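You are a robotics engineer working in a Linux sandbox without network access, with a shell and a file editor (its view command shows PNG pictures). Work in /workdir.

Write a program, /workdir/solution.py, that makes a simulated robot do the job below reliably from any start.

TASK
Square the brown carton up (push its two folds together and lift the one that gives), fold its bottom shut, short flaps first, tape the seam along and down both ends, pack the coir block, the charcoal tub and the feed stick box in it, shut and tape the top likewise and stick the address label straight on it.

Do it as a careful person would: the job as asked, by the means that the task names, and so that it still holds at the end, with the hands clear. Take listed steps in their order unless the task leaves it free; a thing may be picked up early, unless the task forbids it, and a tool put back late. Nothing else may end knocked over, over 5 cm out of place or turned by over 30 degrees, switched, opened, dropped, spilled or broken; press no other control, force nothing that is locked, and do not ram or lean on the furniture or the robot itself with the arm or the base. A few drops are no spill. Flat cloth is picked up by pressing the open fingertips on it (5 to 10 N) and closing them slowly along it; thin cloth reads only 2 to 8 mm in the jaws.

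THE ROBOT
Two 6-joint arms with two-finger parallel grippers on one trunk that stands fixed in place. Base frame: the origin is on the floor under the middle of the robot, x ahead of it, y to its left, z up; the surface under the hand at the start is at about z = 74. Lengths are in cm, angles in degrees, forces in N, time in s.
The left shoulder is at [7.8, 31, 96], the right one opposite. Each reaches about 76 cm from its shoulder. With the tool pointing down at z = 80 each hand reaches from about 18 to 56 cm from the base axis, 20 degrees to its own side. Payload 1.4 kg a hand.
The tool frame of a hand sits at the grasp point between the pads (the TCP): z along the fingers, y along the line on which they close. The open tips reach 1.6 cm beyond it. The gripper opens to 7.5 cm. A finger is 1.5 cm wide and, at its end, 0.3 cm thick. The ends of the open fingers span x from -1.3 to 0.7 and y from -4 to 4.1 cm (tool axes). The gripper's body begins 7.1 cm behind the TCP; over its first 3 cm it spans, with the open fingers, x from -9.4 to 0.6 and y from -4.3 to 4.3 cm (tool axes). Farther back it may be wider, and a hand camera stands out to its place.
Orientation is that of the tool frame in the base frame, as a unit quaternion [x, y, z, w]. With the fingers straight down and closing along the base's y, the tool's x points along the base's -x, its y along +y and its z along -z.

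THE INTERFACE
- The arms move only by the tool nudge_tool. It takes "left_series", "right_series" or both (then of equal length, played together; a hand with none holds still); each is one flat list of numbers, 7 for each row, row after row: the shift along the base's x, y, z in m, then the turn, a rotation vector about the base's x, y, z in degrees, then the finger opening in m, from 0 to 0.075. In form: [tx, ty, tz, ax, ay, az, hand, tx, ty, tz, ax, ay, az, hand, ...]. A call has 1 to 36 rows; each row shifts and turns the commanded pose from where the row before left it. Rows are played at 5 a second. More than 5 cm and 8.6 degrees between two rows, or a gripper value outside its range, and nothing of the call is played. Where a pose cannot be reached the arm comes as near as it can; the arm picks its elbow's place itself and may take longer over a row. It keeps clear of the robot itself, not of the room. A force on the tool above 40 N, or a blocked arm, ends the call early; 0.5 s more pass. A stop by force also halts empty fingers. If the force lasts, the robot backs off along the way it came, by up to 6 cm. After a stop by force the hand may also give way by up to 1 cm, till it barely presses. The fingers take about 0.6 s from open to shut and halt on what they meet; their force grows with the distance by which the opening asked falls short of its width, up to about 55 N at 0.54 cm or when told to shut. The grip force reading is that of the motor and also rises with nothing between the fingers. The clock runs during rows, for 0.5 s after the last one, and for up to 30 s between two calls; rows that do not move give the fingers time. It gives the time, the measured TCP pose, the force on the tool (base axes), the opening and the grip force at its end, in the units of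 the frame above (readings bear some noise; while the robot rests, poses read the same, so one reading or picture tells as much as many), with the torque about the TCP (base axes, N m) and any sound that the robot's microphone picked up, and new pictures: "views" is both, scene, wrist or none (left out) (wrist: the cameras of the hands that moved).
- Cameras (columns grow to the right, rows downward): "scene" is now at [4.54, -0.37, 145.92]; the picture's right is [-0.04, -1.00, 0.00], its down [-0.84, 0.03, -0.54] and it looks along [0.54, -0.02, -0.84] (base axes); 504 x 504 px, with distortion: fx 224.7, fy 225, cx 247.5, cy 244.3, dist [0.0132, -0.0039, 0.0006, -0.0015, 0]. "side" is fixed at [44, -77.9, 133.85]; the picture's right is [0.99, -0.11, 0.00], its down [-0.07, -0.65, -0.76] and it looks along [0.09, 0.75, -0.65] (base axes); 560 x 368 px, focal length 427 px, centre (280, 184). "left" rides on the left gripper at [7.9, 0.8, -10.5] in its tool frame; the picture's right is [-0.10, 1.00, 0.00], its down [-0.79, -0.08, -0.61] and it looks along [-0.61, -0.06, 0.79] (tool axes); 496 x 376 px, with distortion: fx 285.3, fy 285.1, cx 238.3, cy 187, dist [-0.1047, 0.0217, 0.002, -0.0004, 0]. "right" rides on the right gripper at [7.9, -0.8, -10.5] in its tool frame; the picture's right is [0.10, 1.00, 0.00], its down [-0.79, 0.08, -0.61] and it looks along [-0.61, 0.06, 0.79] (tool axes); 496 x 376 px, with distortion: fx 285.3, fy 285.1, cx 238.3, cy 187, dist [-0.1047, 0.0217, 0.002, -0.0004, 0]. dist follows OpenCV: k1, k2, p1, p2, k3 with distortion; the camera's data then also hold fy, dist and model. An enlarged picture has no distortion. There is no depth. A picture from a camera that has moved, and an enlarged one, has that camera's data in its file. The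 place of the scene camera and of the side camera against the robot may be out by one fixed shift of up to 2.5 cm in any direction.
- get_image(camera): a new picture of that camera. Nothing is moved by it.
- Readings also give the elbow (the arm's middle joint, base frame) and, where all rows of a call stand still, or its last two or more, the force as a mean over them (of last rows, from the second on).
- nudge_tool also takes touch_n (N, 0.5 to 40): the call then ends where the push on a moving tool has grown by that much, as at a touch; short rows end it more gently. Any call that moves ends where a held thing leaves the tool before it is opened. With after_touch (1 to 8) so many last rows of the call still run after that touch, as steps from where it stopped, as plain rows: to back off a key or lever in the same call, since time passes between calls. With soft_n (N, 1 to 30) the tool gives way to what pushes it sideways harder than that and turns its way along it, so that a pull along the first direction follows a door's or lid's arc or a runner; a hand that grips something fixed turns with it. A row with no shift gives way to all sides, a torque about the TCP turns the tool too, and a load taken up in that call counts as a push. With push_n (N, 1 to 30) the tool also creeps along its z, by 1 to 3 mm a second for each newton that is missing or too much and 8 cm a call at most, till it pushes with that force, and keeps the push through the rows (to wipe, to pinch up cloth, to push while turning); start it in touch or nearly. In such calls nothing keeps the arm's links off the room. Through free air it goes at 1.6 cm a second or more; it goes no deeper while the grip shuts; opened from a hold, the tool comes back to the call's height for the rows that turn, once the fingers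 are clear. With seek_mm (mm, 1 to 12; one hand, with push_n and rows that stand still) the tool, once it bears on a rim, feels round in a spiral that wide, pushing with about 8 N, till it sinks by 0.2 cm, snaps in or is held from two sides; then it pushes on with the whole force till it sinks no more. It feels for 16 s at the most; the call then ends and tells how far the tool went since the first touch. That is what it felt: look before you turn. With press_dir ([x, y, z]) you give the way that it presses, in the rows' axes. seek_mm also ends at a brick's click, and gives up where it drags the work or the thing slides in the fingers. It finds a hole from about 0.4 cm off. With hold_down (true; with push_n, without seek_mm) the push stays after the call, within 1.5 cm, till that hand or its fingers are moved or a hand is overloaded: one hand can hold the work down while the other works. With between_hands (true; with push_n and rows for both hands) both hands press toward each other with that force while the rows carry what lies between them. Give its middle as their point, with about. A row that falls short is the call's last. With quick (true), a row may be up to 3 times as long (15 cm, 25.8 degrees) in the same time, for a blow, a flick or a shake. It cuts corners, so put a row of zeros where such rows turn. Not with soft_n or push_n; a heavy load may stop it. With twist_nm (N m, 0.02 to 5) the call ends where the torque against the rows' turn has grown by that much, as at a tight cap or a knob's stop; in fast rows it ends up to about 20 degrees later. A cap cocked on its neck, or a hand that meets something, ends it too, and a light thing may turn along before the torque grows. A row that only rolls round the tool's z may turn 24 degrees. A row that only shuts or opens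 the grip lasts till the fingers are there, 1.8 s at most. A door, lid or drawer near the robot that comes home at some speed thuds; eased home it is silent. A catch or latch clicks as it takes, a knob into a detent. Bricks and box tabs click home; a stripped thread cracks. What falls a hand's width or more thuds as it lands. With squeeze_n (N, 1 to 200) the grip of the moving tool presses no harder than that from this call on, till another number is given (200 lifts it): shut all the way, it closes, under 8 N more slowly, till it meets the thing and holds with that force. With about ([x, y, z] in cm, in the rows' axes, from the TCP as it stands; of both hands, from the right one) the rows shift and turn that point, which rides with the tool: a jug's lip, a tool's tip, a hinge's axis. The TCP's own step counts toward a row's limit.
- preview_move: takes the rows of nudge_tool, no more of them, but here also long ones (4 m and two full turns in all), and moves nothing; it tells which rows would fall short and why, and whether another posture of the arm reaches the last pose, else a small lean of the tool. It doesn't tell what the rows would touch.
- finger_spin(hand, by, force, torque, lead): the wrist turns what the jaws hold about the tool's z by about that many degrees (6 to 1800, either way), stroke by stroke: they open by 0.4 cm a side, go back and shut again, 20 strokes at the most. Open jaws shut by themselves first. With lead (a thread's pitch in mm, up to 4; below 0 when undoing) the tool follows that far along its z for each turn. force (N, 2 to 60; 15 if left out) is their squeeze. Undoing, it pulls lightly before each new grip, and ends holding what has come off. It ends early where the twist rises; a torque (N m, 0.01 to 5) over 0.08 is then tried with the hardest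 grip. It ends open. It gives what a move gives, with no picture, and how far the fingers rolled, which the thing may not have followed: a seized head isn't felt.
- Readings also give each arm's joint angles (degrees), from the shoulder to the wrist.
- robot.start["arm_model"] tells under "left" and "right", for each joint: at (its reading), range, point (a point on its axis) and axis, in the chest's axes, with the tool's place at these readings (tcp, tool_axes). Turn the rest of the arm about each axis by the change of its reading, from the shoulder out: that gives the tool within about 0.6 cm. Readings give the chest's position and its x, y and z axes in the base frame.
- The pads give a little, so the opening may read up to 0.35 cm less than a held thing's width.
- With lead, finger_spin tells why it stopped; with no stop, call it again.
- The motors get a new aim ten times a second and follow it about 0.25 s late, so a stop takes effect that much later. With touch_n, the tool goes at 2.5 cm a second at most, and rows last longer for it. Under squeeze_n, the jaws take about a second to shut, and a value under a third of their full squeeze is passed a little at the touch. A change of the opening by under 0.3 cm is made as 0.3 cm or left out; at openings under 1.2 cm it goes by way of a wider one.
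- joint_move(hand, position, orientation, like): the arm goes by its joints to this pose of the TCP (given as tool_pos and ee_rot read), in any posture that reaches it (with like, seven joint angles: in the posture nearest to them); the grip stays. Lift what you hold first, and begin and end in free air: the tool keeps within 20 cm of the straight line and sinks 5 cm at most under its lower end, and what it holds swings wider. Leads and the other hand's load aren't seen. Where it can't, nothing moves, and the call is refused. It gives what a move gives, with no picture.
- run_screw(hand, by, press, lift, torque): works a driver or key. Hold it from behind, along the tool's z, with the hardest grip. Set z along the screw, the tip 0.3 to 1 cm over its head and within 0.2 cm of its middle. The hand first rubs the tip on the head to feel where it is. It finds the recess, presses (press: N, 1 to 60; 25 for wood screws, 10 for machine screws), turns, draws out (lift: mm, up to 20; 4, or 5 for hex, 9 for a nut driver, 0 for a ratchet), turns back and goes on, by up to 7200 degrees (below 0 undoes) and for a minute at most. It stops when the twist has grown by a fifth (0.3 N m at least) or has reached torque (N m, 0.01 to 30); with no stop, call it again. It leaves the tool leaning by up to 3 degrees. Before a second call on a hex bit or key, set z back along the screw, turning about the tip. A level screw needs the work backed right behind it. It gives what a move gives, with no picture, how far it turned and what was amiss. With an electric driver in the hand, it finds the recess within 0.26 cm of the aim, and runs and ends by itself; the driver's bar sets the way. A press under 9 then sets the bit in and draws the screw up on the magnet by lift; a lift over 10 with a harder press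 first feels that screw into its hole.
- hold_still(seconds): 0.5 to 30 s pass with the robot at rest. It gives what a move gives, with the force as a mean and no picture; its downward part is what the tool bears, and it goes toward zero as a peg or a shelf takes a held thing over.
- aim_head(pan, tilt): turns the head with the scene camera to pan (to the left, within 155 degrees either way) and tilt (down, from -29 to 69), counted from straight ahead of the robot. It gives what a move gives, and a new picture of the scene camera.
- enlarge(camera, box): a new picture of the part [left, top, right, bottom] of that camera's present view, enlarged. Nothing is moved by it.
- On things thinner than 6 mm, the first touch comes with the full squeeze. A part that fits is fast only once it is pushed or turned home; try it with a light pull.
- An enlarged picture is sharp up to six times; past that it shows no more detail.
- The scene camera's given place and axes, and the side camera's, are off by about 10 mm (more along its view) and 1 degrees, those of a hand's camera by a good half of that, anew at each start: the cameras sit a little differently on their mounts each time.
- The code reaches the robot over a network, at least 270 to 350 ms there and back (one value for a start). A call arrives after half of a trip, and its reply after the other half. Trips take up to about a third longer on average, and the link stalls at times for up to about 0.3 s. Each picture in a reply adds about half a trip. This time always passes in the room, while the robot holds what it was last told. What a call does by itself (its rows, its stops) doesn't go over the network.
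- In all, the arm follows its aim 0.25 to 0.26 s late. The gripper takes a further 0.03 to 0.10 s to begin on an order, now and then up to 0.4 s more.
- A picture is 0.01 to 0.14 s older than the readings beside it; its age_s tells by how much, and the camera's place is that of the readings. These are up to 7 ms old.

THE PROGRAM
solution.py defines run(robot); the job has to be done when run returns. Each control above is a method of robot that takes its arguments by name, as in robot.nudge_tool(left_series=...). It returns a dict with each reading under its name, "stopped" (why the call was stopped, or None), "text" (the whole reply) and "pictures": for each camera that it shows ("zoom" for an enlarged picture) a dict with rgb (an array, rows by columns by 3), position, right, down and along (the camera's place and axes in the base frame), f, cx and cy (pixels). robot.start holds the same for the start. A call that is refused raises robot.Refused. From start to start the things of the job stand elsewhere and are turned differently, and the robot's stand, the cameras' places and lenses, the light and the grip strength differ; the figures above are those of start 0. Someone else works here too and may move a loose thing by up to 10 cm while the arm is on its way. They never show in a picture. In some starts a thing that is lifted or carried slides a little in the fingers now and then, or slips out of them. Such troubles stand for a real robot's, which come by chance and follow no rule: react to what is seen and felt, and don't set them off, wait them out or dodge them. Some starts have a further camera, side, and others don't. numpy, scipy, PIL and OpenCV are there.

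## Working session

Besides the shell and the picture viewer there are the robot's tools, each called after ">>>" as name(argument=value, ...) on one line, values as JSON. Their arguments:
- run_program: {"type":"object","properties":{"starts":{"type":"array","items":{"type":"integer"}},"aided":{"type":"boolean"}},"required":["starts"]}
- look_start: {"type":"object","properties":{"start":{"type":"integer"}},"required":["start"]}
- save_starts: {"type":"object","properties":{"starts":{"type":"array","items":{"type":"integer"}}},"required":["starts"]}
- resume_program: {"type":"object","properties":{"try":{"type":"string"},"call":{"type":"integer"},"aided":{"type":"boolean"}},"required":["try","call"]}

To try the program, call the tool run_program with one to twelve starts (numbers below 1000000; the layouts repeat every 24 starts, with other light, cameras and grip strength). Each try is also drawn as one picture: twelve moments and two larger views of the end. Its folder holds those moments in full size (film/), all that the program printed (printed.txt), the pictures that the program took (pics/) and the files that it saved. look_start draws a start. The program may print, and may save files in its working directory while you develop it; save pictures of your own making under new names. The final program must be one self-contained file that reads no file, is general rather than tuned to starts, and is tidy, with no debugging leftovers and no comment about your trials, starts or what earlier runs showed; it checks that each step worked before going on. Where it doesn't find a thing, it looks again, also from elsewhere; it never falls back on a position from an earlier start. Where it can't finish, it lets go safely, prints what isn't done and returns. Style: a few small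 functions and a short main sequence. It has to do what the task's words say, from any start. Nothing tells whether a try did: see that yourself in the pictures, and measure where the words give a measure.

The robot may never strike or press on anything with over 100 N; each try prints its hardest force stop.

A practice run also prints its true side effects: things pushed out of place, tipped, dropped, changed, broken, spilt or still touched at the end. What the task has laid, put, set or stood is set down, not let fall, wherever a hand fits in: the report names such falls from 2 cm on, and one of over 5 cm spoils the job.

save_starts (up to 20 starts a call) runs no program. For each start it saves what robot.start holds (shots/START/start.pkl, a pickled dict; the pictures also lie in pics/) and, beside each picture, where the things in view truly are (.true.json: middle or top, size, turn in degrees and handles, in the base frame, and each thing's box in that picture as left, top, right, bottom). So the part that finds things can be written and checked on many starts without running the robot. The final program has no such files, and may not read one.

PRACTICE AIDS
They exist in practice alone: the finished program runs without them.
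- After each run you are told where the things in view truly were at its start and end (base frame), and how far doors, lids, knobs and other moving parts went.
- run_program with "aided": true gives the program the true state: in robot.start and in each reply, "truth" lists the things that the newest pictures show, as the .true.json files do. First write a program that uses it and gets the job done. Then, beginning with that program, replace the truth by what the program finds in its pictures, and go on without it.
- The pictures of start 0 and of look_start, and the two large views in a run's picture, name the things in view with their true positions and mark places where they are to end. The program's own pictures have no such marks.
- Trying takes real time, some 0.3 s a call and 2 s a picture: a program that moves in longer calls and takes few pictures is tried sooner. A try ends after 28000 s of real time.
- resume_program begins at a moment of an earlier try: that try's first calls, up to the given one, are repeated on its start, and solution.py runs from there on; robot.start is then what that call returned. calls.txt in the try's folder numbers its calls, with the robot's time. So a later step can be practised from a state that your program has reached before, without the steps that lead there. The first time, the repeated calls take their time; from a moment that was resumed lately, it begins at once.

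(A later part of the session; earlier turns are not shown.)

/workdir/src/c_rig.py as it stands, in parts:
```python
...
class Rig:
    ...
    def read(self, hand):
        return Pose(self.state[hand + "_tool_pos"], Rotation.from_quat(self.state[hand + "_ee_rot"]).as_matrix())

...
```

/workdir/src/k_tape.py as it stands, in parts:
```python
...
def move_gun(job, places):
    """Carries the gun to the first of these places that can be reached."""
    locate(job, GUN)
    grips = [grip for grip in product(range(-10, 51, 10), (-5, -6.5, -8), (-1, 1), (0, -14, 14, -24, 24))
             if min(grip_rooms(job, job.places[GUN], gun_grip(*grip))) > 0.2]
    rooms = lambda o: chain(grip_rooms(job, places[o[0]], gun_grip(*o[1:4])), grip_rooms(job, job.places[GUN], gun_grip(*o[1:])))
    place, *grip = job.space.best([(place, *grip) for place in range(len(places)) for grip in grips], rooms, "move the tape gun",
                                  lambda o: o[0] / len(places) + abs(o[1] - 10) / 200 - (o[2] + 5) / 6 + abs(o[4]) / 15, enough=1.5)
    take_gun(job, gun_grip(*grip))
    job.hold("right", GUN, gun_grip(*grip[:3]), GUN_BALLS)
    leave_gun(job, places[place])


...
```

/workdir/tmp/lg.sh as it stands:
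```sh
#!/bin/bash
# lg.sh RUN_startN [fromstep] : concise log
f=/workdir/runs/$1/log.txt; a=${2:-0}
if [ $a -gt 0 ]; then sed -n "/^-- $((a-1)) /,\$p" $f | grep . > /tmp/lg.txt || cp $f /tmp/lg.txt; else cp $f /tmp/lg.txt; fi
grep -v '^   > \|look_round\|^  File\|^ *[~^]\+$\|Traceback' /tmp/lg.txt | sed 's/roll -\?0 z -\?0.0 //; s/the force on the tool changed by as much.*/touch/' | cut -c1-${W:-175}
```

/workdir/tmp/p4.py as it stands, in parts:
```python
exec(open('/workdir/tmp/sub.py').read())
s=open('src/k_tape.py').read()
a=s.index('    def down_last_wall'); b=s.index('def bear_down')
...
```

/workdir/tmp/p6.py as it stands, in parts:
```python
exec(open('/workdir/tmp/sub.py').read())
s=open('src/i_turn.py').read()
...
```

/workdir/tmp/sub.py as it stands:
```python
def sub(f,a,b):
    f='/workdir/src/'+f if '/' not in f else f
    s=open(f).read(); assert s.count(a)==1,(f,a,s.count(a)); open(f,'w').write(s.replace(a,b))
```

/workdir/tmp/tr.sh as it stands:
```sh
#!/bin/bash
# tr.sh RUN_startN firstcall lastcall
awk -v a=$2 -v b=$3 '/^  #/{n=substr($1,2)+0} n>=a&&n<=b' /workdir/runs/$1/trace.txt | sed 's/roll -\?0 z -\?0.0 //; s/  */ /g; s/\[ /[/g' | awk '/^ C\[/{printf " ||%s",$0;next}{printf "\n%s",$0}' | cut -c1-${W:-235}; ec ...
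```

```bash
cd /workdir && tmp/lg.sh 086_start46 6 | head -70; cat src/c_rig.py
```

```text
-- 5 fold the bottom's long flaps done, call 203, t 704, real 1089
    saw C[ 42.6 -24.4  33.2  90. ] ang 88 bb=48 fb=49 lb=89 rb=91 q0.86  err [-0.  -0.   0.3 -0.1] ang +0 
    locate:1107  tape g P(38.3,-63.6,74.0;33) err [-0.  0.] -2
    confirm:1141  tape g P(38.3,-64.0,74.0;35) err [ 0.  -0.4] -0
    confirm:1141  tape g P(38.4,-64.0,74.0;35) err [ 0.1 -0.4] -0
    bear 1 calls [-2.  4. 26.]
    saw C[ 42.6 -24.5  33.3  90. ] ang 87 bb=90 fb=90 lb=89 rb=91 q0.93  err [ 0.  -0.   0.5 -0. ] ang -1 
    bear 2 calls [-3.  5. 22.]
    strip  . [-0.3] . r r . r . . r . . [+0.1] r [-0.3] r [-0.0] r [-0.1] rr [+0.3] rr . r . . . . r r | S .
    locate:1107  tape g P(38.3,-64.0,74.0;34) err [-0.   0.1] -0
    saw C[ 42.5 -24.6  33.2  90. ] ang 87 bb=91 fb=89 lb=89 rb=91 q0.93  err [ 0.1  0.1  0.2 -0.2] ang -1 
    tape seen (np.True_, np.True_)
-- 6 tape the bottom done, call 283, t 913, real 1552
    saw C[ 48.3 -22.3  29.4 180. ] ang 87 bb=90 fb=90 lb=90 rb=90 q0.94  err [0.1 0.  0.4 0. ] ang -0 
    saw C[ 48.3 -21.7  29.  180. ] ang 88 bb=90 fb=90 lb=90 rb=90 q0.92 SEARCHED err [ 0.2 -0.   0.4 -0. ] ang +0 
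    saw C[ 48.3 -21.8  29.5 180. ] ang 88 bb=90 fb=90 lb=90 rb=90 q0.93 SEARCHED err [ 0.1  0.   0.8 -0.1] ang +0 
    saw C[ 48.3 -21.8  29.3 180. ] ang 88 bb=90 fb=90 lb=90 rb=90 q0.93 SEARCHED err [0.2 0.1 0.7 0.1] ang +0 
    saw C[ 48.4 -21.9  29.6 180. ] ang 87 bb=90 fb=90 lb=90 rb=90 q0.94 SEARCHED err [ 0.2  0.   0.7 -0.2] ang -0 
Trouble: the carton does not stand the right way up.
    saw C[ 48.4 -21.9  29.4 180. ] ang 87 bb=90 fb=90 lb=90 rb=90 q0.92  err [ 0.2  0.   0.4 -0.1] ang +0 
    saw C[ 48.9 -21.8  27.6 180. ] ang 88 bb=90 fb=90 lb=90 rb=90 q0.93 SEARCHED err [0.2 0.  0.8 0. ] ang +0 
    saw C[ 45.6 -22.4  20.1 270. ] ang 88 bb=90 fb=90 lb=90 rb=90 lt=22 rt=2 q0.94  err [ 0.1 -0.1  0.2  0.1] ang +0 
-- 7 turn the carton upright done, call 398, t 1329, real 2175
    locate:1107  coir b P(35.5,-0.8,74.0;82) err [ 0.3 -0.4] 2
    confirm:1141  coir b P(35.1,-0.8,74.0;81) err [-0.1 -0.5] -0
    confirm:1141  coir b P(35.0,-0.4,74.0;82) err [-0.2 -0.1] 1
    saw C[ 46.  -20.8  21.6 270. ] ang 88 bb=90 fb=90 lb=90 rb=90 lt=21 q0.97  err [ 0.  -0.1  0.7  0.1] ang +0 
-- 8 pack the coir block done, call 420, t 1402, real 2282
    locate:1107  feed s P(46.3,-1.9,74.0;114) err [ 0.  -0.4] -2
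    confirm:1141  feed s P(46.2,-1.5,74.0;116) err [-0.1 -0. ] 0
    confirm:1141  feed s P(46.3,-1.6,74.0;116) err [-0.  -0.1] 0
    locate:1107  feed s P(37.7,-2.3,74.0;159) err [ 0.2 -0.3] 0
    confirm:1141  feed s P(37.6,-2.0,74.0;159) err [ 0.1 -0. ] 0
    confirm:1141  feed s P(37.5,-2.0,74.0;159) err [0. 0.] 0
  !! #443 pack:2251 feel. ["stopped in row 12 (right hand): touch
  !! #444 pack:2251 feel. ["stopped in row 2 (right hand): touch
  !! #445 pack:2251 feel. ["stopped in row 2 (right hand): touch
Trouble: the feed stick box did not go down into the carton.
  !! #452 set_down:2140 _mv2. ['stopped in row 9 (right hand): the force on the tool passed its limit at 44 N (the readings are from after the stop); the commanded pose is now
Trouble: a move was stopped in row 9 (right hand): the force on the tool passed its limit at 44 N (the readings are from after the stop).
    locate:1107  feed s P(37.8,-2.1,74.0;161) err [ 0.  -0.2] 1
    saw C[ 46.1 -24.7  15.8 270. ] ang 88 bb=90 fb=90 lb=90 rb=90 lt=21 q0.97  err [ 0.1 -0.   0.8  0.1] ang +1 
    locate:1107  feed s P(38.0,-2.1,74.0;161) err [ 0.2 -0.2] 1
    confirm:1141  feed s P(38.0,-2.0,74.0;159) err [ 0.2 -0.1] -1
    confirm:1141  feed s P(37.8,-1.9,74.0;160) err [-0. -0.] 0
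  !! #475 pack:2251 feel. ["stopped in row 10 (right hand): touch
  !! #476 pack:2251 feel. ["stopped in row 3 (right hand): touch
  !! #477 pack:2251 feel. ["stopped in row 5 (right hand): touch
  !! #478 pack:2251 feel. ["stopped in row 11 (right hand): touch
  !! #479 pack:2251 feel. ["stopped in row 2 (right hand): touch
Trouble: the feed stick box did not go down into the carton.
    locate:1107  feed s P(38.4,-2.1,74.0;162) err [ 0.3 -0.2] 1
    saw C[ 45.3 -24.3  11.4 270. ] ang 88 bb=90 fb=90 lb=90 rb=90 lt=18 q0.97  err [ 0.   0.  -0.   0.1] ang +0 
    locate:1107  feed s P(38.3,-2.2,74.0;161) err [ 0.2 -0.3] 0
    confirm:1141  feed s P(38.2,-1.9,74.0;160) err [ 0.1 -0. ] -1
    confirm:1141  feed s P(38.0,-1.8,74.0;160) err [-0.1  0.1] -1
  !! #503 pack:2251 feel. ["stopped in row 13 (right hand): touch
  !! #504 pack:2251 feel. ["stopped in row 2 (right hand): touch
  !! #505 pack:2251 feel. ["stopped in row 2 (right hand): touch
Trouble: the feed stick box did not go down into the carton.
    locate:1107  feed s P(38.2,-2.0,74.0;161) err [ 0.1 -0.2] 1
    saw C[ 44.4 -24.2   7.8 270. ] ang 88 bb=90 fb=90 lb=90 rb=90 bt=2 lt=19 q0.96  err [-0.   0.   0.4  0.1] ang +0 
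    locate:1107  feed s P(38.4,-2.1,74.0;161) err [ 0.3 -0.3] 1
    confirm:1141  feed s P(38.1,-1.8,74.0;160) err [0. 0.] 0
    confirm:1141  feed s P(38.1,-1.8,74.0;160) err [0. 0.] 0
  !! #530 pack:2251 feel. ["stopped in row 12 (right hand): touch
  !! #531 pack:2251 feel. ["stopped in row 3 (right hand): touch
  !! #532 pack:2251 feel. ["stopped in row 11 (right hand): touch
  !! #533 pack:2251 feel. ["stopped in row 3 (right hand): touch
  !! #534 pack:2251 feel. ["stopped in row 3 (right hand): touch
# ---------------------------------------------------------------- the robot

def hand_camera(hand):
    s = SIDE[hand]
    along, down = vec(-0.61, -0.06 * s, 0.79), vec(-0.79, -0.08 * s, -0.61)
    return Pose((7.9, 0.8 * s, -10.5), tool_axes(along, cross(down, along)))


class Rig:
    """The robot, moved and read in true room coordinates."""

    def __init__(self, robot):
        self.robot, self.state = robot, robot.start
        self.arms = {hand: Arm(hand) for hand in SIDE}
        self.sent = {hand: self.read(hand) for hand in SIDE}
        self.grip = {hand: OPEN for hand in SIDE}
        self.head, self.whole = Pose(), None
        self.greys = {camera: [] for camera in ("scene", *SIDE)}

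    def read(self, hand):
        return Pose(self.state[hand + "_tool_pos"], Rotation.from_quat(self.state[hand + "_ee_rot"]).as_matrix())

    def pose(self, hand):
        return self.arms[hand].true(self.read(hand))

    def aim(self, hand):
        return self.arms[hand].true(self.sent[hand])

    def force(self, hand):
        return np.array(self.state[hand + "_wrist_force"])

    def width(self, hand):
        return self.state[hand + "_gripper_width"]

    def _steps(self, ways, grip, speed):
        """Cuts the hands' ways into rows of equal number, each a pose and an opening."""
        steps = {hand: [] for hand in ways}
        last = {hand: self.aim(hand) for hand in ways}
        for leg in zip(*ways.values()):
            gaps = [last[hand].gap(pose) for hand, pose in zip(ways, leg)]
            count = int(max(max(length / speed, angle / min(7.0, 4 * speed)) for length, angle in gaps) + 0.999) or 1
            for hand, pose in zip(ways, leg):
                opening = self.grip[hand] if grip is None else grip
                steps[hand] += [(last[hand].towards(pose, (k + 1) / count), opening) for k in range(count)]
                last[hand] = pose
        return steps

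    def _rows(self, hand, steps):
        poses = [self.sent[hand]] + [self.arms[hand].reading(pose) for pose, _ in steps]
        return np.ravel([(*(new.pos - last.pos) / 100, *rotvec(new.axes @ last.axes.T), opening / 100)
                         for last, new, (_, opening) in zip(poses, poses[1:], steps)]).tolist()

    def move(self, ways, speed=3.0, grip=None, rest=0, **options):
        """Moves hands along {hand: pose or poses}, speed cm a row; with touch_n, tells whether they went all the way."""
        ways = {hand: [way] if isinstance(way, Pose) else list(way) for hand, way in ways.items()}
        steps = self._steps(ways, grip, speed)
        steps = {hand: rows + rows[-1:] * rest for hand, rows in steps.items()}
        for first in range(0, len(next(iter(steps.values()))), 36):
            stopped = self._play({hand: rows[first:first + 36] for hand, rows in steps.items()}, options)
            if stopped and "touch_n" in options and "left the tool" not in stopped:
                return False
            if stopped:
                raise Failed("a move was " + stopped.split(";")[0])
        return True

    def _play(self, steps, options):
        self.state = self.robot.nudge_tool(**{hand + "_series": self._rows(hand, steps[hand]) for hand in steps}, **options)
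        for hand, rows in steps.items():
            self.sent[hand], self.grip[hand] = self.arms[hand].reading(rows[-1][0]), rows[-1][1]
        for hand in SIDE:
            if self.state["stopped"] or hand + " hand out of reach" in self.state["text"]:
                self.sent[hand] = self.read(hand)
        return self.state["stopped"]

    def in_the_way(self, left, rights):
        """Asks the robot whether the left arm, in this pose, would keep the right hand from these poses."""
        arm = self.arms["left"]
        there = [arm.pose_at(q) for q in np.linspace(arm.joints(self.aim("left"))[0], arm.joints(left)[0], 6)]
        ways = {"left": there + [left] * len(rights), "right": [self.aim("right")] * len(there) + rights}
        reply = self.robot.preview_move(**{hand + "_series": self._rows(hand, [(pose, self.grip[hand]) for pose in way])
                                           for hand, way in ways.items()})
        return "other arm" in reply["text"].partition("right hand")[2]

    def set_grip(self, hand, width, rest=1, **options):
        self._play({hand: [(self.aim(hand), width)] * (1 + rest)}, options)
        return self.width(hand)

    def feel(self, hand, way, speed, force):
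        """Follows a way until it is stopped twice at the same place; tells whether it got to the end."""
        way, stops = list(way), []
        while not self.move({hand: way}, speed=speed, rest=1, touch_n=force):
            here = self.pose(hand)
            if any(here.gap(stop)[0] < 0.2 for stop in stops):
                return False
            stops.append(here)
            while len(way) > 1 and here.gap(way[1])[0] < way[0].gap(way[1])[0]:
                way.pop(0)
        return True

    def touch(self, hand, direction, distance):
        if self.feel(hand, [self.aim(hand) + direction * distance], 0.3, 9):
            raise Failed("the %s hand felt nothing where it should have" % hand)
        return self.pose(hand)

    def wait(self, seconds):
        self.state = self.robot.hold_still(seconds=seconds)

    def _view(self, camera, reply, name):
        view = View(reply["pictures"][name])
        if camera in SIDE:
            reading = self.read(camera)
            view.q, view.nominal = joints_for(camera, reading)[0], reading.inverse() @ view.camera
        else:
            view.nominal = view.camera
        greys = self.greys[camera] = (self.greys[camera] + [grey_tint(view.rgb)])[:8]
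        view.source, view.grey = camera, vec(*np.percentile(greys, 25, axis=0)[:2], np.median(greys, 0)[2])
        return self.locate(view)

    def locate(self, view):
        """Gives a view its camera's true pose."""
        known = view.source in SIDE
        view.camera = self.arms[view.source].camera(view.q, view.nominal) if known else self.head @ view.nominal
        return view

    def look(self, camera):
        return self._view(camera, self.robot.get_image(camera=camera), camera)

    def face_table(self):
        self.whole = self._view("scene", self.robot.aim_head(pan=-15, tilt=58), "scene")

    def zoom(self, points):
        """An enlarged picture of the scene camera round these points."""
        whole = self.locate(self.whole)
        pixels = whole.pixels(points)
        low, high = pixels.min(0), pixels.max(0)
        half = whole.size * min(0.5, max(((high - low) / whole.size).max() / 2, 0.06))
        middle = np.clip((low + high) / 2, half, whole.size - half)
        box = [float(value) for value in (*(middle - half), *(middle + half))]
        return self._view("scene", self.robot.enlarge(camera="scene", box=box), "zoom")
```

```bash
cd /workdir && cat tmp/sub.py && python - <<'E'
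exec(open('tmp/sub.py').read())
sub('src/k_tape.py','product(range(-10, 51, 10), (-5','product(range(-10, 31, 10), (-5')
sub('src/k_tape.py','abs(o[1] - 10) / 200','abs(o[1] - 10) / 60')
E
W=230 tmp/tr.sh 086_start46 283 325; grep -n "move_gun\|best " runs/086_start31/trace.txt | head
```

```text
def sub(f,a,b):
    f='/workdir/src/'+f if '/' not in f else f
    s=open(f).read(); assert s.count(a)==1,(f,a,s.count(a)); open(f,'w').write(s.replace(a,b))

 #284 t930 walk:1636 trav. L tip[31.3 -14.8 90. ] lag[-0. -0.1 0.1] F[0. -1. -0.] w0.00 || C[42.4 -24.6 33. 89.9] roll 0 z -0.1 ang 87 bb=90 fb=90 lb=90 rb=91 ft=2
 #285 t935 walk:1636 trav. R tip[46.5 -38.4 89.8] lag[-0.2 -0.2 -0.1] F[0. -1. 2.] w0.00 || C[42.4 -24.6 32.9 90.1] roll 0 z -0.1 ang 87 bb=90 fb=90 lb=90 rb=91 ft=2
 #287 t938 walk:1638 clam. L tip[32.7 -16.9 90.2] lag[0. -0.1 0.3] F[-1. 2. 0.] w0.00 R tip[45.3 -36.3 89.8] lag[-0. -0.2 -0.1] F[1. -3. -1.] w0.00 || C[42.4 -24.6 32.9 90.2] roll -0 z -0.1 ang 87 bb=90 fb=90 lb=90 rb=91
 #288 t940 walk:1639 clam. L tip[32.8 -17.4 90.8] lag[0. 0.7 -1.4] F[-7. 11. -1.] w0.00 R tip[45. -35.7 89.7] lag[1.3 -1.7 -0.3] F[8. -11. 1.] w0.00 || C[42.3 -24.3 33.3 90.1] roll 1 z -0.1 ang 87 bb=90 fb=90 lb=90 rb=91
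 #289 t944 walk:1640 clam. L tip[36.9 -15.3 94.7] lag[-0.4 0.3 -1. ] F[-7. 11. 2.] w0.00 R tip[46.6 -35. 93. ] lag[2.3 -2.7 -0.9] F[-0. -7. -1.] w0.00 || C[42.1 -24.7 27.3 133. ] roll 3 z -0.7 ang 87 bb=90 fb=90 lb=90 rb=91
 #290 t948 walk:1641 clam. L tip[46.8 -10.5 86.3] lag[-0.3 0.4 -1. ] F[-7. 9. 2.] w0.00 R tip[56.6 -30.3 85.8] lag[1.6 -1.9 -0.3] F[-1. -6. 0.] w0.00 || C[48.2 -22.4 29.7 180.1] roll 1 z 0.1 ang 87 bb=90 fb=90 lb=90 rb=90
 #291 t950 walk:1642 clam. L tip[47. -10. 85.9] lag[0.1 -0. 0.1] F[0. -1. -0.] w0.00 R tip[56.7 -31. 85.7] lag[0. -0.1 -0.1] F[3. -1. 1.] w0.00 || C[48.1 -22.3 29.1 180.1] ang 87 bb=90 fb=90 lb=90 rb=90
 #292 t952 walk:1643 clam. L tip[45.9 -7.7 85.7] lag[0. -0. -0.1] F[1. -0. 1.] w0.00 R tip[57.7 -33.3 85.7] lag[-0. -0.2 -0. ] F[-3. 2. -0.] w0.00 || C[48.1 -22.3 29.1 180.1] ang 87 bb=90 fb=90 lb=90 rb=90
 #294 t961 see_carton:1350 park. L tip[23.4 41.2 97.6] lag[0.1 -0.2 -0. ] F[2. 0. -2.] w0.00 || C[48.1 -22.3 29.1 180.1] roll 0 z 0.1 ang 87 bb=90 fb=90 lb=90 rb=90
 #295 t970 see_carton:1350 park. R tip[20.4 -56. 98.5] lag[-0.1 -0.2 -0.1] F[-3. 5. -2.] w0.00 || C[48.2 -22.3 29. 180. ] roll 0 z 0.1 ang 87 
 saw C[48.3 -22.3 29.4 180. ] ang 87 bb=90 fb=90 lb=90 rb=90 q0.94 err [0.1 0. 0.4 0. ] ang -0 
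 > clamp the carton (array([0. , -0.9, -0.5]), array([1., 0., 0.])) room 2.2 0s
 > clamp the carton (array([0.8, 0.5, -0.2]), array([-0.4, 0.9, 0.3])) room 1.5 0s
 #298 t981 walk:1636 trav. L tip[38.5 -11.6 83.9] lag[0.1 -0. 0.2] F[1. 0. 1.] w0.00 || C[48.1 -22.3 29.1 180. ] ang 87 bb=90 fb=90 lb=90 rb=90
 #299 t986 walk:1636 trav. R tip[52.1 -36.1 83.6] lag[-0.1 -0.1 -0.1] F[2. -4. -3.] w0.00 || C[48.1 -22.3 29.1 180. ] ang 87 fb=90 lb=90 rb=90
 #301 t990 walk:1638 clam. L tip[39.7 -13.8 83.9] lag[0.1 -0.1 0.2] F[-2. 2. 1.] w0.00 R tip[50.9 -34. 83.5] lag[-0.1 -0.2 -0.2] F[1. -3. -2.] w0.00 || C[48.1 -22.2 29. 180. ] ang 87 fb=90 lb=90 rb=90
 #302 t992 walk:1639 clam. L tip[39.7 -14.2 84.3] lag[-0.2 1.7 -2.9] F[-6. 12. -1.] w0.00 R tip[50.8 -33.3 83.2] lag[0.7 -1.2 -0.5] F[7. -11. -2.] w0.00 || C[47.9 -22. 29. 179.9] roll 3 z 0.0 ang 87 fb=90 lb=90 rb=90
 #303 t996 walk:1640 clam. L tip[33.6 -17.2 87.2] lag[-1. 1.1 -2.6] F[-5. 10. 1.] w0.00 R tip[43.7 -36.8 86.1] lag[1.3 -1.9 -1.4] F[1. -7. -0.] w0.00 || C[42.3 -24.8 27.5 180. ] roll 3 z 0.1 ang 87 bb=90 fb=90 lb=90 rb=90
 #304 t999 walk:1641 clam. L tip[39.2 -14.1 83. ] lag[-0.8 0.7 -1.7] F[-4. 8. 2.] w0.00 R tip[49.7 -33.8 82.1] lag[0.9 -1.4 -1. ] F[-1. -4. 0.] w0.00 || C[48.1 -21.7 28.2 180. ] roll 2 z 0.1 ang 87 fb=90 lb=90 rb=90
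 #305 t1001 walk:1642 clam. L tip[39.1 -13.9 82.6] lag[-0.1 -0.1 0.1] F[1. -1. -0.] w0.00 R tip[49.8 -34.3 82.3] lag[-0.1 -0.3 -0.2] F[-6. 3. 1.] w0.00 || C[48. -21.7 28.7 180. ] ang 87 fb=90 lb=90 rb=90
 #306 t1002 walk:1643 clam. L tip[38. -11.7 82.4] lag[-0. -0.1 -0.1] F[-2. -0. 1.] w0.00 R tip[51.1 -36.4 82.4] lag[-0.1 -0.2 -0.2] F[-4. 2. 1.] w0.00 || C[48. -21.7 28.7 180. ] ang 87 fb=90 lb=90 rb=90
 #308 t1011 see_carton:1350 park. L tip[23.4 41.2 97.7] lag[0. -0.2 0. ] F[2. 1. -0.] w0.00 || C[48. -21.7 28.7 180.1] ang 87 bb=90 fb=90 lb=90 rb=90
 #309 t1018 see_carton:1350 park. R tip[20.4 -56. 98.5] lag[-0.1 -0.2 -0.1] F[1. 0. 1.] w0.00 || C[48.1 -21.7 28.5 180.1] roll 1 z -0.0 ang 86 
 saw C[48.3 -21.7 29. 180. ] ang 88 bb=90 fb=90 lb=90 rb=90 q0.92 SEARCHED err [0.2 -0. 0.4 -0. ] ang +0 
 > clamp the carton (array([0. , -0.9, -0.5]), array([1., 0., 0.])) room 2.2 0s
 > clamp the carton (array([0.8, 0.5, -0.2]), array([-0.4, 0.9, 0.3])) room 1.5 0s
 #314 t1040 walk:1636 trav. L tip[38.5 -10.9 83.9] lag[-0. -0. 0.2] F[1. 0. 1.] w0.00 || C[48. -21.7 28.7 180. ] ang 87 bb=90 fb=90 lb=90 rb=90
 #315 t1045 walk:1636 trav. R tip[52.1 -35.7 83.6] lag[-0. -0.3 -0.1] F[2. -2. -0.] w0.00 || C[48. -21.7 28.7 180. ] ang 87 fb=90 lb=90 rb=90
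 #317 t1048 walk:1638 clam. L tip[39.7 -13.2 84. ] lag[-0. -0.1 0.3] F[-1. 3. 1.] w0.00 R tip[50.9 -33.5 83.5] lag[-0. -0.2 -0.2] F[1. -4. -2.] w0.00 || C[48. -21.7 28.7 180. ] ang 87 fb=90 lb=90 rb=90
 #318 t1050 walk:1639 clam. L tip[39.9 -13.7 84.5] lag[-0.2 1.7 -2.7] F[-6. 11. -0.] w0.00 R tip[50.7 -32.8 83.2] lag[0.7 -1.3 -0.6] F[5. -10. -0.] w0.00 || C[47.9 -21.5 28.7 180.1] roll 4 z 0.1 ang 87 fb=90 lb=90 rb=90
 #319 t1054 walk:1640 clam. L tip[33.7 -17.4 87.4] lag[-0.9 1. -2.4] F[-7. 12. -2.] w0.00 R tip[43.7 -37. 86. ] lag[1.4 -2. -1.5] F[1. -7. 0.] w0.00 || C[42.3 -24.9 27.4 180.1] roll 4 z 0.0 ang 87 bb=90 fb=90 lb=90 rb=90
 #320 t1057 walk:1641 clam. L tip[39.3 -14.3 83.2] lag[-0.7 0.6 -1.5] F[-5. 8. 1.] w0.00 R tip[49.8 -34. 82.2] lag[1. -1.5 -0.9] F[2. -6. 2.] w0.00 || C[48.2 -21.8 28.3 180.1] roll 2 z 0.0 ang 87 fb=90 lb=90 rb=90
 #321 t1058 walk:1642 clam. L tip[39.2 -14. 82.8] lag[0. -0.2 0.2] F[-2. 1. 1.] w0.00 R tip[50. -34.4 82.3] lag[-0. -0.2 -0.2] F[2. 0. -1.] w0.00 || C[48.1 -21.8 28.6 180.1] ang 87 fb=90 lb=90 rb=90
 #322 t1060 walk:1643 clam. L tip[37.9 -11.7 82.5] lag[-0.1 -0.1 -0. ] F[0. -1. -2.] w0.00 R tip[51.2 -36.5 82.5] lag[0.1 -0.2 -0. ] F[1. 0. -0.] w0.00 || C[48.1 -21.8 28.6 180.1] ang 87 fb=90 lb=90 rb=90
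 #324 t1069 see_carton:1350 park. L tip[23.4 41.1 97.7] lag[-0. -0.3 0. ] F[-0. -0. -2.] w0.00 || C[48.2 -21.8 28.6 180.1] ang 87 bb=90 fb=90 lb=90 rb=90
 #325 t1075 see_carton:1350 park. R tip[20.4 -56. 98.4] lag[-0. -0.2 -0.2] F[-2. 4. -2.] w0.00 || C[48.1 -21.8 28.7 180.2] ang 87 
 saw C[48.3 -21.8 29.5 180. ] ang 88 bb=90 fb=90 lb=90 rb=90 q0.93 SEARCHED err [0.1 0. 0.8 -0.1] ang +0 
 > clamp the carton (array([0. , -0.9, -0.5]), array([1., 0., 0.])) room 2.2 0s
 > clamp the carton (array([0.8, 0.5, -0.2]), array([-0.4, 0.9, 0.3])) room 1.5 0s
```

```bash
cd /workdir && for d in runs/07[1-9]_* runs/08[0-6]_*; do [ -f $d/log.txt ] || continue; n=$(awk '/^-- 6 /{f=1;next} /^-- 7 /{if(f)print c; f=0} f&&/saw C/{c=c" "$0}' $d/log.txt | grep -o "C\[[^]]*\]" | tr -s ' ' | tr '\n' ' '); [ -n "$n" ] && echo "$(basename $d) $n"; done | cut -c1-200
```

```text
073_start0 C[ 49. -19.9 25.3 180. ] C[ 40.9 -22.9 28.4 270. ] 
073_start3 C[ 49.2 -18.5 27. 180. ] C[ 42.4 -19.4 33.5 270. ] 
073_start4 C[ 49. -22.5 27.3 180. ] C[ 42.1 -24.8 30.1 270. ] 
073_start5 C[ 49.5 -17.8 24.5 180. ] C[ 41.5 -19.8 32.2 270. ] 
073_start7 C[ 49.3 -21.9 26.4 180. ] C[ 47.7 -22.1 29. 270. ] 
074_start10 C[ 48.9 -21.7 23.9 180. ] C[ 42.3 -25. 27.9 270. ] 
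074_start12 C[ 48.7 -18.1 28.5 180. ] C[ 42.6 -20.3 28.4 270. ] 
074_start13 C[ 48.9 -18. 23.2 180. ] C[ 42.1 -21. 29.3 270. ] 
074_start14 C[ 43.9 -22. 34.8 90. ] C[ 43.4 -22.3 35.2 90. ] C[ 42.9 -22.7 35.7 90. ] C[ 48.2 -19.4 27.9 180. ] C[ 42.6 -20.8 28.6 270. ] C[ 42.6 -20.8 28.9 270. ] 
074_start15 C[ 49.4 -17.6 24.4 180. ] C[ 42.8 -20.8 29.5 270. ] 
074_start9 C[ 48.8 -18. 24.5 180. ] C[ 41.9 -21. 28.8 270. ] 
082_start0 C[ 48.1 -20.6 26. 180. ] C[ 41.9 -23.2 27. 270. ] 
082_start1 C[ 49. -20.2 26.8 180. ] C[ 42.6 -22.9 29.6 270. ] 
082_start2 C[ 48.7 -18. 24.9 180. ] C[ 42.3 -20.5 28.1 270. ] 
082_start3 C[ 49.1 -18.2 25.7 180. ] C[ 43.1 -20.5 29.2 270. ] 
082_start4 C[ 48.8 -21.8 22.8 180. ] C[ 48. -21.9 29.9 180. ] C[ 48.1 -21.8 30. 180. ] C[ 47.8 -21.6 29.4 180. ] C[ 42.7 -25.4 29.1 270. ] C[ 42.7 -25.3 29. 270. ] 
082_start5 C[ 49.4 -17.6 24. 180. ] C[ 43. -20.3 25.4 270. ] 
082_start7 C[ 48.9 -22. 27.5 180. ] C[ 47.2 -24.6 27. 270. ] 
084_start10 C[ 49.2 -21.6 24.4 180. ] C[ 42.5 -24.5 25.3 270. ] 
084_start11 C[ 49.6 -21.7 24.3 180. ] C[ 42.5 -24.8 30.8 270. ] 
084_start12 C[ 48.3 -18.2 28. 180. ] C[ 42.6 -20.4 27.8 270. ] 
084_start13 C[ 48.9 -18.1 23.4 180. ] C[ 43.5 -21.2 29.4 270. ] 
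084_start14 C[ 48.9 -18.7 27.1 180. ] C[ 42.8 -21. 29.3 270. ] 
084_start15 C[ 49.7 -17.9 23.7 180. ] C[ 42.9 -20.8 27.7 270. ] 
084_start17 C[ 48.5 -18. 24.9 180. ] C[ 42.4 -20.7 24.7 270. ] 
084_start18 C[ 49.4 -17.8 23.5 180. ] C[ 44.1 -20.8 29.2 270. ] 
084_start9 C[ 49. -18.1 25. 180. ] C[ 42.2 -21. 30.3 270. ] 
086_start28 C[ 49.1 -21.8 23.5 180. ] C[ 42.9 -24.9 28.4 270. ] 
086_start31 C[ 48.9 -21.9 26.2 180. ] C[ 48.5 -25.5 30.5 180. ] C[ 43.1 -29.5 30.1 270. ] 
086_start46 C[ 48.3 -22.3 29.4 180. ] C[ 48.3 -21.7 29. 180. ] C[ 48.3 -21.8 29.5 180. ] C[ 48.3 -21.8 29.3 180. ] C[ 48.4 -21.9 29.6 180. ] C[ 48.4 -21.9 29.4 180. ] C[ 48.9 -21.8 27.6 180. ] C[ 45.6
```

```bash
cd /workdir && cat src/dev1.py | head -120; W=200 tmp/tr.sh 086_start46 384 398 | grep -v park
```

```text
import time, sys as _sys
np.set_printoptions(precision=2, suppress=True, linewidth=200)
DRY=False; VIEWS=[]; TAG=['']; LOG=[]; TRACE=[]; JOB=[None]
def log(*a): s=' '.join(str(x) for x in a); LOG.append(s); TRACE.append(s)
def tdict(r): return {t['name']:t for t in r.get('truth') or []}
def flat_truth(T):
    b=T['brown carton back wall']; yaw=bearing(-np.array(b['axis'])); c=np.array(b['centre'])+15*heading(yaw+90); return level(c[0],c[1],yaw)
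TN={COIR:COIR,FEED:FEED,TUB:TUB,GUN:'green tape gun',LABEL:LABEL}
def thing_truth(n,t):
    x=t[TN[n]]; return level(*x['centre'][:2],x['yaw']+90*(n==LABEL),KINDS[n].z)
def box(c,h): return np.array([np.array(c)+vec(a,b,0)*h for a in(-1,1) for b in(-1,1)])
def ortho(view,origin,ex,ey,x0,x1,y0,y1,k=30,grid=True):
    xs=np.arange(x0,x1,1/k); ys=np.arange(y1,y0,-1/k); P=origin+xs[None,:,None]*ex+ys[:,None,None]*ey
    px=view.pixels(P).astype(np.float32); im=cv2.remap(view.rgb,px[...,0],px[...,1],cv2.INTER_CUBIC).copy()
    if grid:
        for x in range(int(np.ceil(x0)),int(x1)+1):
            for y in range(int(np.ceil(y0)),int(y1)+1): cv2.circle(im,(int((x-x0)*k),int((y1-y)*k)),2 if x%5==0 and y%5==0 else 1,(255,0,0) if x and y else (0,255,0),-1)
    return im
Pose.__repr__=lambda p:'P(%.1f,%.1f,%.1f;%.0f)'%(*p.pos,bearing(p.axes[:,0]))
def caller(skip=('_mv2','move','feel','pinch','let_go','set_grip','touch','travel','park','_dbg','<lambda>','clamp','roll','_roll2','_v2','zoom','look','_view')):
    f=_sys._getframe(2); via=''
    while f.f_code.co_name in skip: via=f.f_code.co_name[:4]+'.'; f=f.f_back
    return '%s:%d %s'%(f.f_code.co_name,f.f_lineno,via)
def fit_carton(t,prior):
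    c=prior.changed(); obs={}
    for n,x in t.items():
        if n.startswith('brown carton') and 'now' in x:
            w=n.split()[2:]
            if w[1]=='wall':
                c.angle=180-x['now'] if w[0]=='back' else x['now']; obs[w[0]]=x['centre']
            else:
                k=(w[0],BOTTOM if w[1]=='bottom' else TOP); c.flaps[k]=x['now']; obs[k]=x['centre']
    if 'brown carton' in t: obs['front']=t['brown carton']['centre']
    c.err=9; c.obs=set(obs)
    if len(obs)<3: return c
    P=c.changed(pose=Pose()).panels(); a=np.array([P[k][0].pos for k in obs]); b=np.array(list(obs.values()))
    R=Rotation.align_vectors(b-b.mean(0),a-a.mean(0))[0].as_matrix(); c.pose=Pose(b.mean(0)-R@a.mean(0),R); c.err=abs(c.pose@a-b).max(); return c
def cstr(c):
    return 'C%s roll %.0f z %.1f ang %.0f '%(c.stance().round(1),np.degrees(c.pose.axes[2,1]),c.corners()[:,2].min()-TABLE,c.angle)+' '.join('%s%s=%.0f'%(k[0][0],'bt'[k[1]>0],a) for k,a in sorted(c.flaps.items(),key=lambda i:i[0][::-1]) if abs(a)>1.5 and k in getattr(c,'obs',[k]))
_play=Rig._play
def _dbg(s,series,options):
    who=caller(); stop=_play(s,series,options); st=s.state; o='  #%d t%.0f %s'%(s.robot.n,st['t'],who)
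    for h in series:
        p=s.pose(h); o+=' %s tip%s lag%s F%s w%.2f'%(h[0].upper(),(p@TIP).round(1),(p@TIP-s.aim(h)@TIP).round(1),s.force(h).round(0),s.width(h))
    o+=''.join(' ['+l[:60]+']' for l in st['text'].split('\n') if 'heard' in l)
    t=tdict(st)
    if t and getattr(JOB[0],'carton',None):
        c=fit_carton(t,JOB[0].carton)
        if c.err<9: o+='\n         '+cstr(c)
        for h,(n,g) in JOB[0].held.items():
            if TN.get(n) in t: o+=' | %s in hand %s'%(n[:4],((s.pose(h)@g.inverse()).inverse()@t[TN[n]]['centre']).round(1))
    TRACE.append(o)
    if (stop or 'out of reach' in st['text']) and 'touc' not in who:
        log('  !! #%d %s'%(s.robot.n,who),[l[:170] for l in st['text'].split('\n') if 'reach' in l or l.startswith('stopped')])
    return stop
Rig._play=_dbg
def why(S,h,pose,boxes,width,other=None):
    q,m=S.rig.arms[h].joints(pose); b=S.balls(h,pose,width,q); g=boxes.gaps(b)
    return 'q%s m%.0f box%.1f@%d stand%.1f'%(q.round(0),m,g.min(),g.argmin(),S.stand.gaps(b[:-2]).min())+('' if other is None else ' other%.1f'%ball_gap(b,other))
_best=Space.best
def _fmt(o): return ' '.join(str((x[:,2].round(1),x[:,0].round(1)) if getattr(x,'shape',0)==(3,3) else _fmt(x) if isinstance(x,tuple) else round(float(x),2) if isinstance(x,(float,np.floating)) else x) for x in (o if isinstance(o,tuple) else [o]))
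def _best2(options,rooms,what,*a,**k):
    options=list(options); t0=time.process_time()
    try:
        o=_best(options,rooms,what,*a,**k)
        log('   >',what,_fmt(o),'room %.1f'%min(rooms(o)),'%.0fs'%(time.process_time()-t0)); return o
    except Failed:
        R=sorted([(-min(r),i,r) for i in range(0,len(options),1+len(options)//400) for r in [list(rooms(options[i]))]])
        for _,i,r in R[:2]: log('   no',what,_fmt(options[i]),np.array(r))
        if not R: log('   no options',what)
        raise
Space.best=staticmethod(_best2)
_v=Rig._view
def _v2(s,camera,reply,name):
    v=_v(s,camera,reply,name); v.truth=tdict(reply); v.tag=TAG[0]+' '+caller(); v.call=s.robot.n; job=JOB[0]
    v.prior=getattr(job,'carton',None); v.places=dict(job.places); v.held=dict(job.held); v.hands={h:s.pose(h) for h in SIDE}
    v.balls=np.vstack([job.space.balls(h,s.pose(h)) for h in SIDE]); VIEWS.append(v); return v
Rig._view=_v2
def sidezoom(rig,centre,half):
    r=rig.robot
    if 'side' not in r.start['pictures']: return {}
    v=View(r.start['pictures']['side']); p=v.pixels(centre); k=half*v.focal[0]/norm(centre-v.camera.pos); kx=k*560/368
    return tdict(r.enlarge(camera='side',box=[float(max(0,p[0]-kx)),float(max(0,p[1]-k)),float(min(560,p[0]+kx)),float(min(368,p[1]+k))]))
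_put=Job.put
def _put2(job,n,pose):
    _put(job,n,pose); t=VIEWS[-1].truth if VIEWS else {}; who=caller(())
    if TN[n] in t and who.split(':')[0] in('locate','confirm','look_round'):
        T=thing_truth(n,t); log('    %s %s %s err %s %.0f'%(who,n[:6],pose,(pose.pos-T.pos)[:2].round(1),wrap(bearing(pose.axes[:,0])-bearing(T.axes[:,0]),180)*(n!=TUB)))
Job.put=_put2
_la=look_again
def look_again(job,view,kind,before):
    p=_la(job,view,kind,before)
    if p is None or kind is FLAT: log('    again',before,p)
    return p
def true_carton(job,v):
    t=dict(v.truth)
    if t and len([n for n in t if n.startswith('brown carton')])<7: t.update(sidezoom(job.rig,job.carton.middle(),20))
    v.true=fit_carton(t,job.carton); return v.true
def cdiff(c,t):
    if t.err>1: return 'no truth'
    fl=[k for k in c.flaps if k in t.obs and abs(c.flaps[k]-t.flaps[k])>3]
    return 'err %s ang %+.0f '%((c.stance()-t.stance()).round(1),c.angle-t.angle)+' '.join('%s%s %.0f/%.0f'%(k[0][0],'bt'[k[1]>0],c.flaps[k],t.flaps[k]) for k in fl)
_cl=carton_likenesses; _LK=[]
def carton_likenesses(job,radius):
    _LK.append(_cl(job,radius)); return _LK[-1]
_see=see_carton
def see_carton(job,shut=None):
    _LK.clear()
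    try: _see(job,shut)
    finally:
        if _LK:
            f=_LK[-1][1]; f.view.fit=job.carton
            log('    saw',cstr(job.carton),'q%.2f'%f.quality(job.carton),'SEARCHED'*(len(_LK)>3),cdiff(job.carton,true_carton(job,f.view)))
_cc=confirm_carton
def confirm_carton(job):
    try: _cc(job)
    except Failed:
        c=_LK[-1][0]; c.view.true=fit_carton(c.view.truth,job.carton); log('    confirm failed',cdiff(job.carton,c.view.true)); raise

 #385 t1293 walk:1636 trav. L tip[39.4 -10.9 83.9] lag[-0. -0.1 0.2] F[-1. -1. 4.] w0.00 || C[48.7 -21.8 26.7 180. ] ang 87 bb=90 fb=90 lb=90 rb=90
 #386 t1298 walk:1636 trav. R tip[52.5 -36. 83.4] lag[0.1 -0.4 -0.3] F[-3. 4. 2.] w0.00 || C[48.7 -21.8 26.8 180. ] ang 87 fb=90 lb=90 rb=90
 #388 t1302 walk:1638 clam. L tip[40.5 -13.4 84.1] lag[-0.1 -0.3 0.4] F[-2. 3. 2.] w0.00 R tip[51.3 -33.8 83.4] lag[0.1 -0.4 -0.3] F[2. -3. -2.] w0.00 || C[48.7 -21.8 26.8 180. ] ang 87 fb=90 lb=90 rb
 #389 t1304 walk:1639 clam. L tip[40.7 -13.7 84.7] lag[-0.2 1.6 -2.5] F[-5. 9. -0.] w0.00 R tip[51.1 -33. 83.3] lag[0.7 -1.3 -0.4] F[6. -10. -1.] w0.00 || C[48.5 -21.7 27.7 180. ] roll 4 z 0.0 ang 87 
 #390 t1307 walk:1640 clam. L tip[34.3 -18.5 89.8] lag[-0.4 -0.1 -0. ] F[-3. 5. 1.] w0.00 R tip[43. -36. 86.8] lag[0.6 -0.8 -0.5] F[-3. -2. 2.] w0.00 || C[41. -24.9 20.2 270.1] ang 87 bb=90 lb=90 rb=9
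 #391 t1310 walk:1641 clam. L tip[40. -16.2 87.4] lag[-0.1 -1.3 2.7] F[-3. 2. 7.] w0.00 R tip[49.3 -33. 83.7] lag[0.5 -0.4 0.7] F[-3. -3. 6.] w0.00 || C[45.5 -22.3 19.8 270.1] ang 87 bb=90 lb=90 rb=90
 #392 t1312 walk:1642 clam. L tip[39.8 -15.6 86.3] lag[0.6 -1.8 3.7] F[0. -0. 6.] w0.00 R tip[50.1 -34.4 82.4] lag[0.1 -0.3 -0.1] F[-6. 4. 2.] w0.00 || C[45.5 -22.3 19.8 270.1] ang 87 bb=90 lb=90 rb=9
 #393 t1314 walk:1643 clam. L tip[37.9 -12.2 83.2] lag[-0.1 -0.5 0.6] F[1. -2. -2.] w0.00 R tip[51.3 -36.7 82.4] lag[0.1 -0.3 -0.1] F[-5. 4. 1.] w0.00 || C[45.5 -22.3 19.9 270. ] ang 87 bb=90 lb=90 rb
 saw C[45.6 -22.4 20.1 270. ] ang 88 bb=90 fb=90 lb=90 rb=90 lt=22 rt=2 q0.94 err [0.1 -0.1 0.2 0.1] ang +0 
-- 7 turn the carton upright done, call 398, t 1329, real 2175
 locate:1107 coir b P(35.5,-0.8,74.0;82) err [0.3 -0.4] 2
 > take the coir block P(35.5,-0.8,74.0;-98) room 1.2 0s
```

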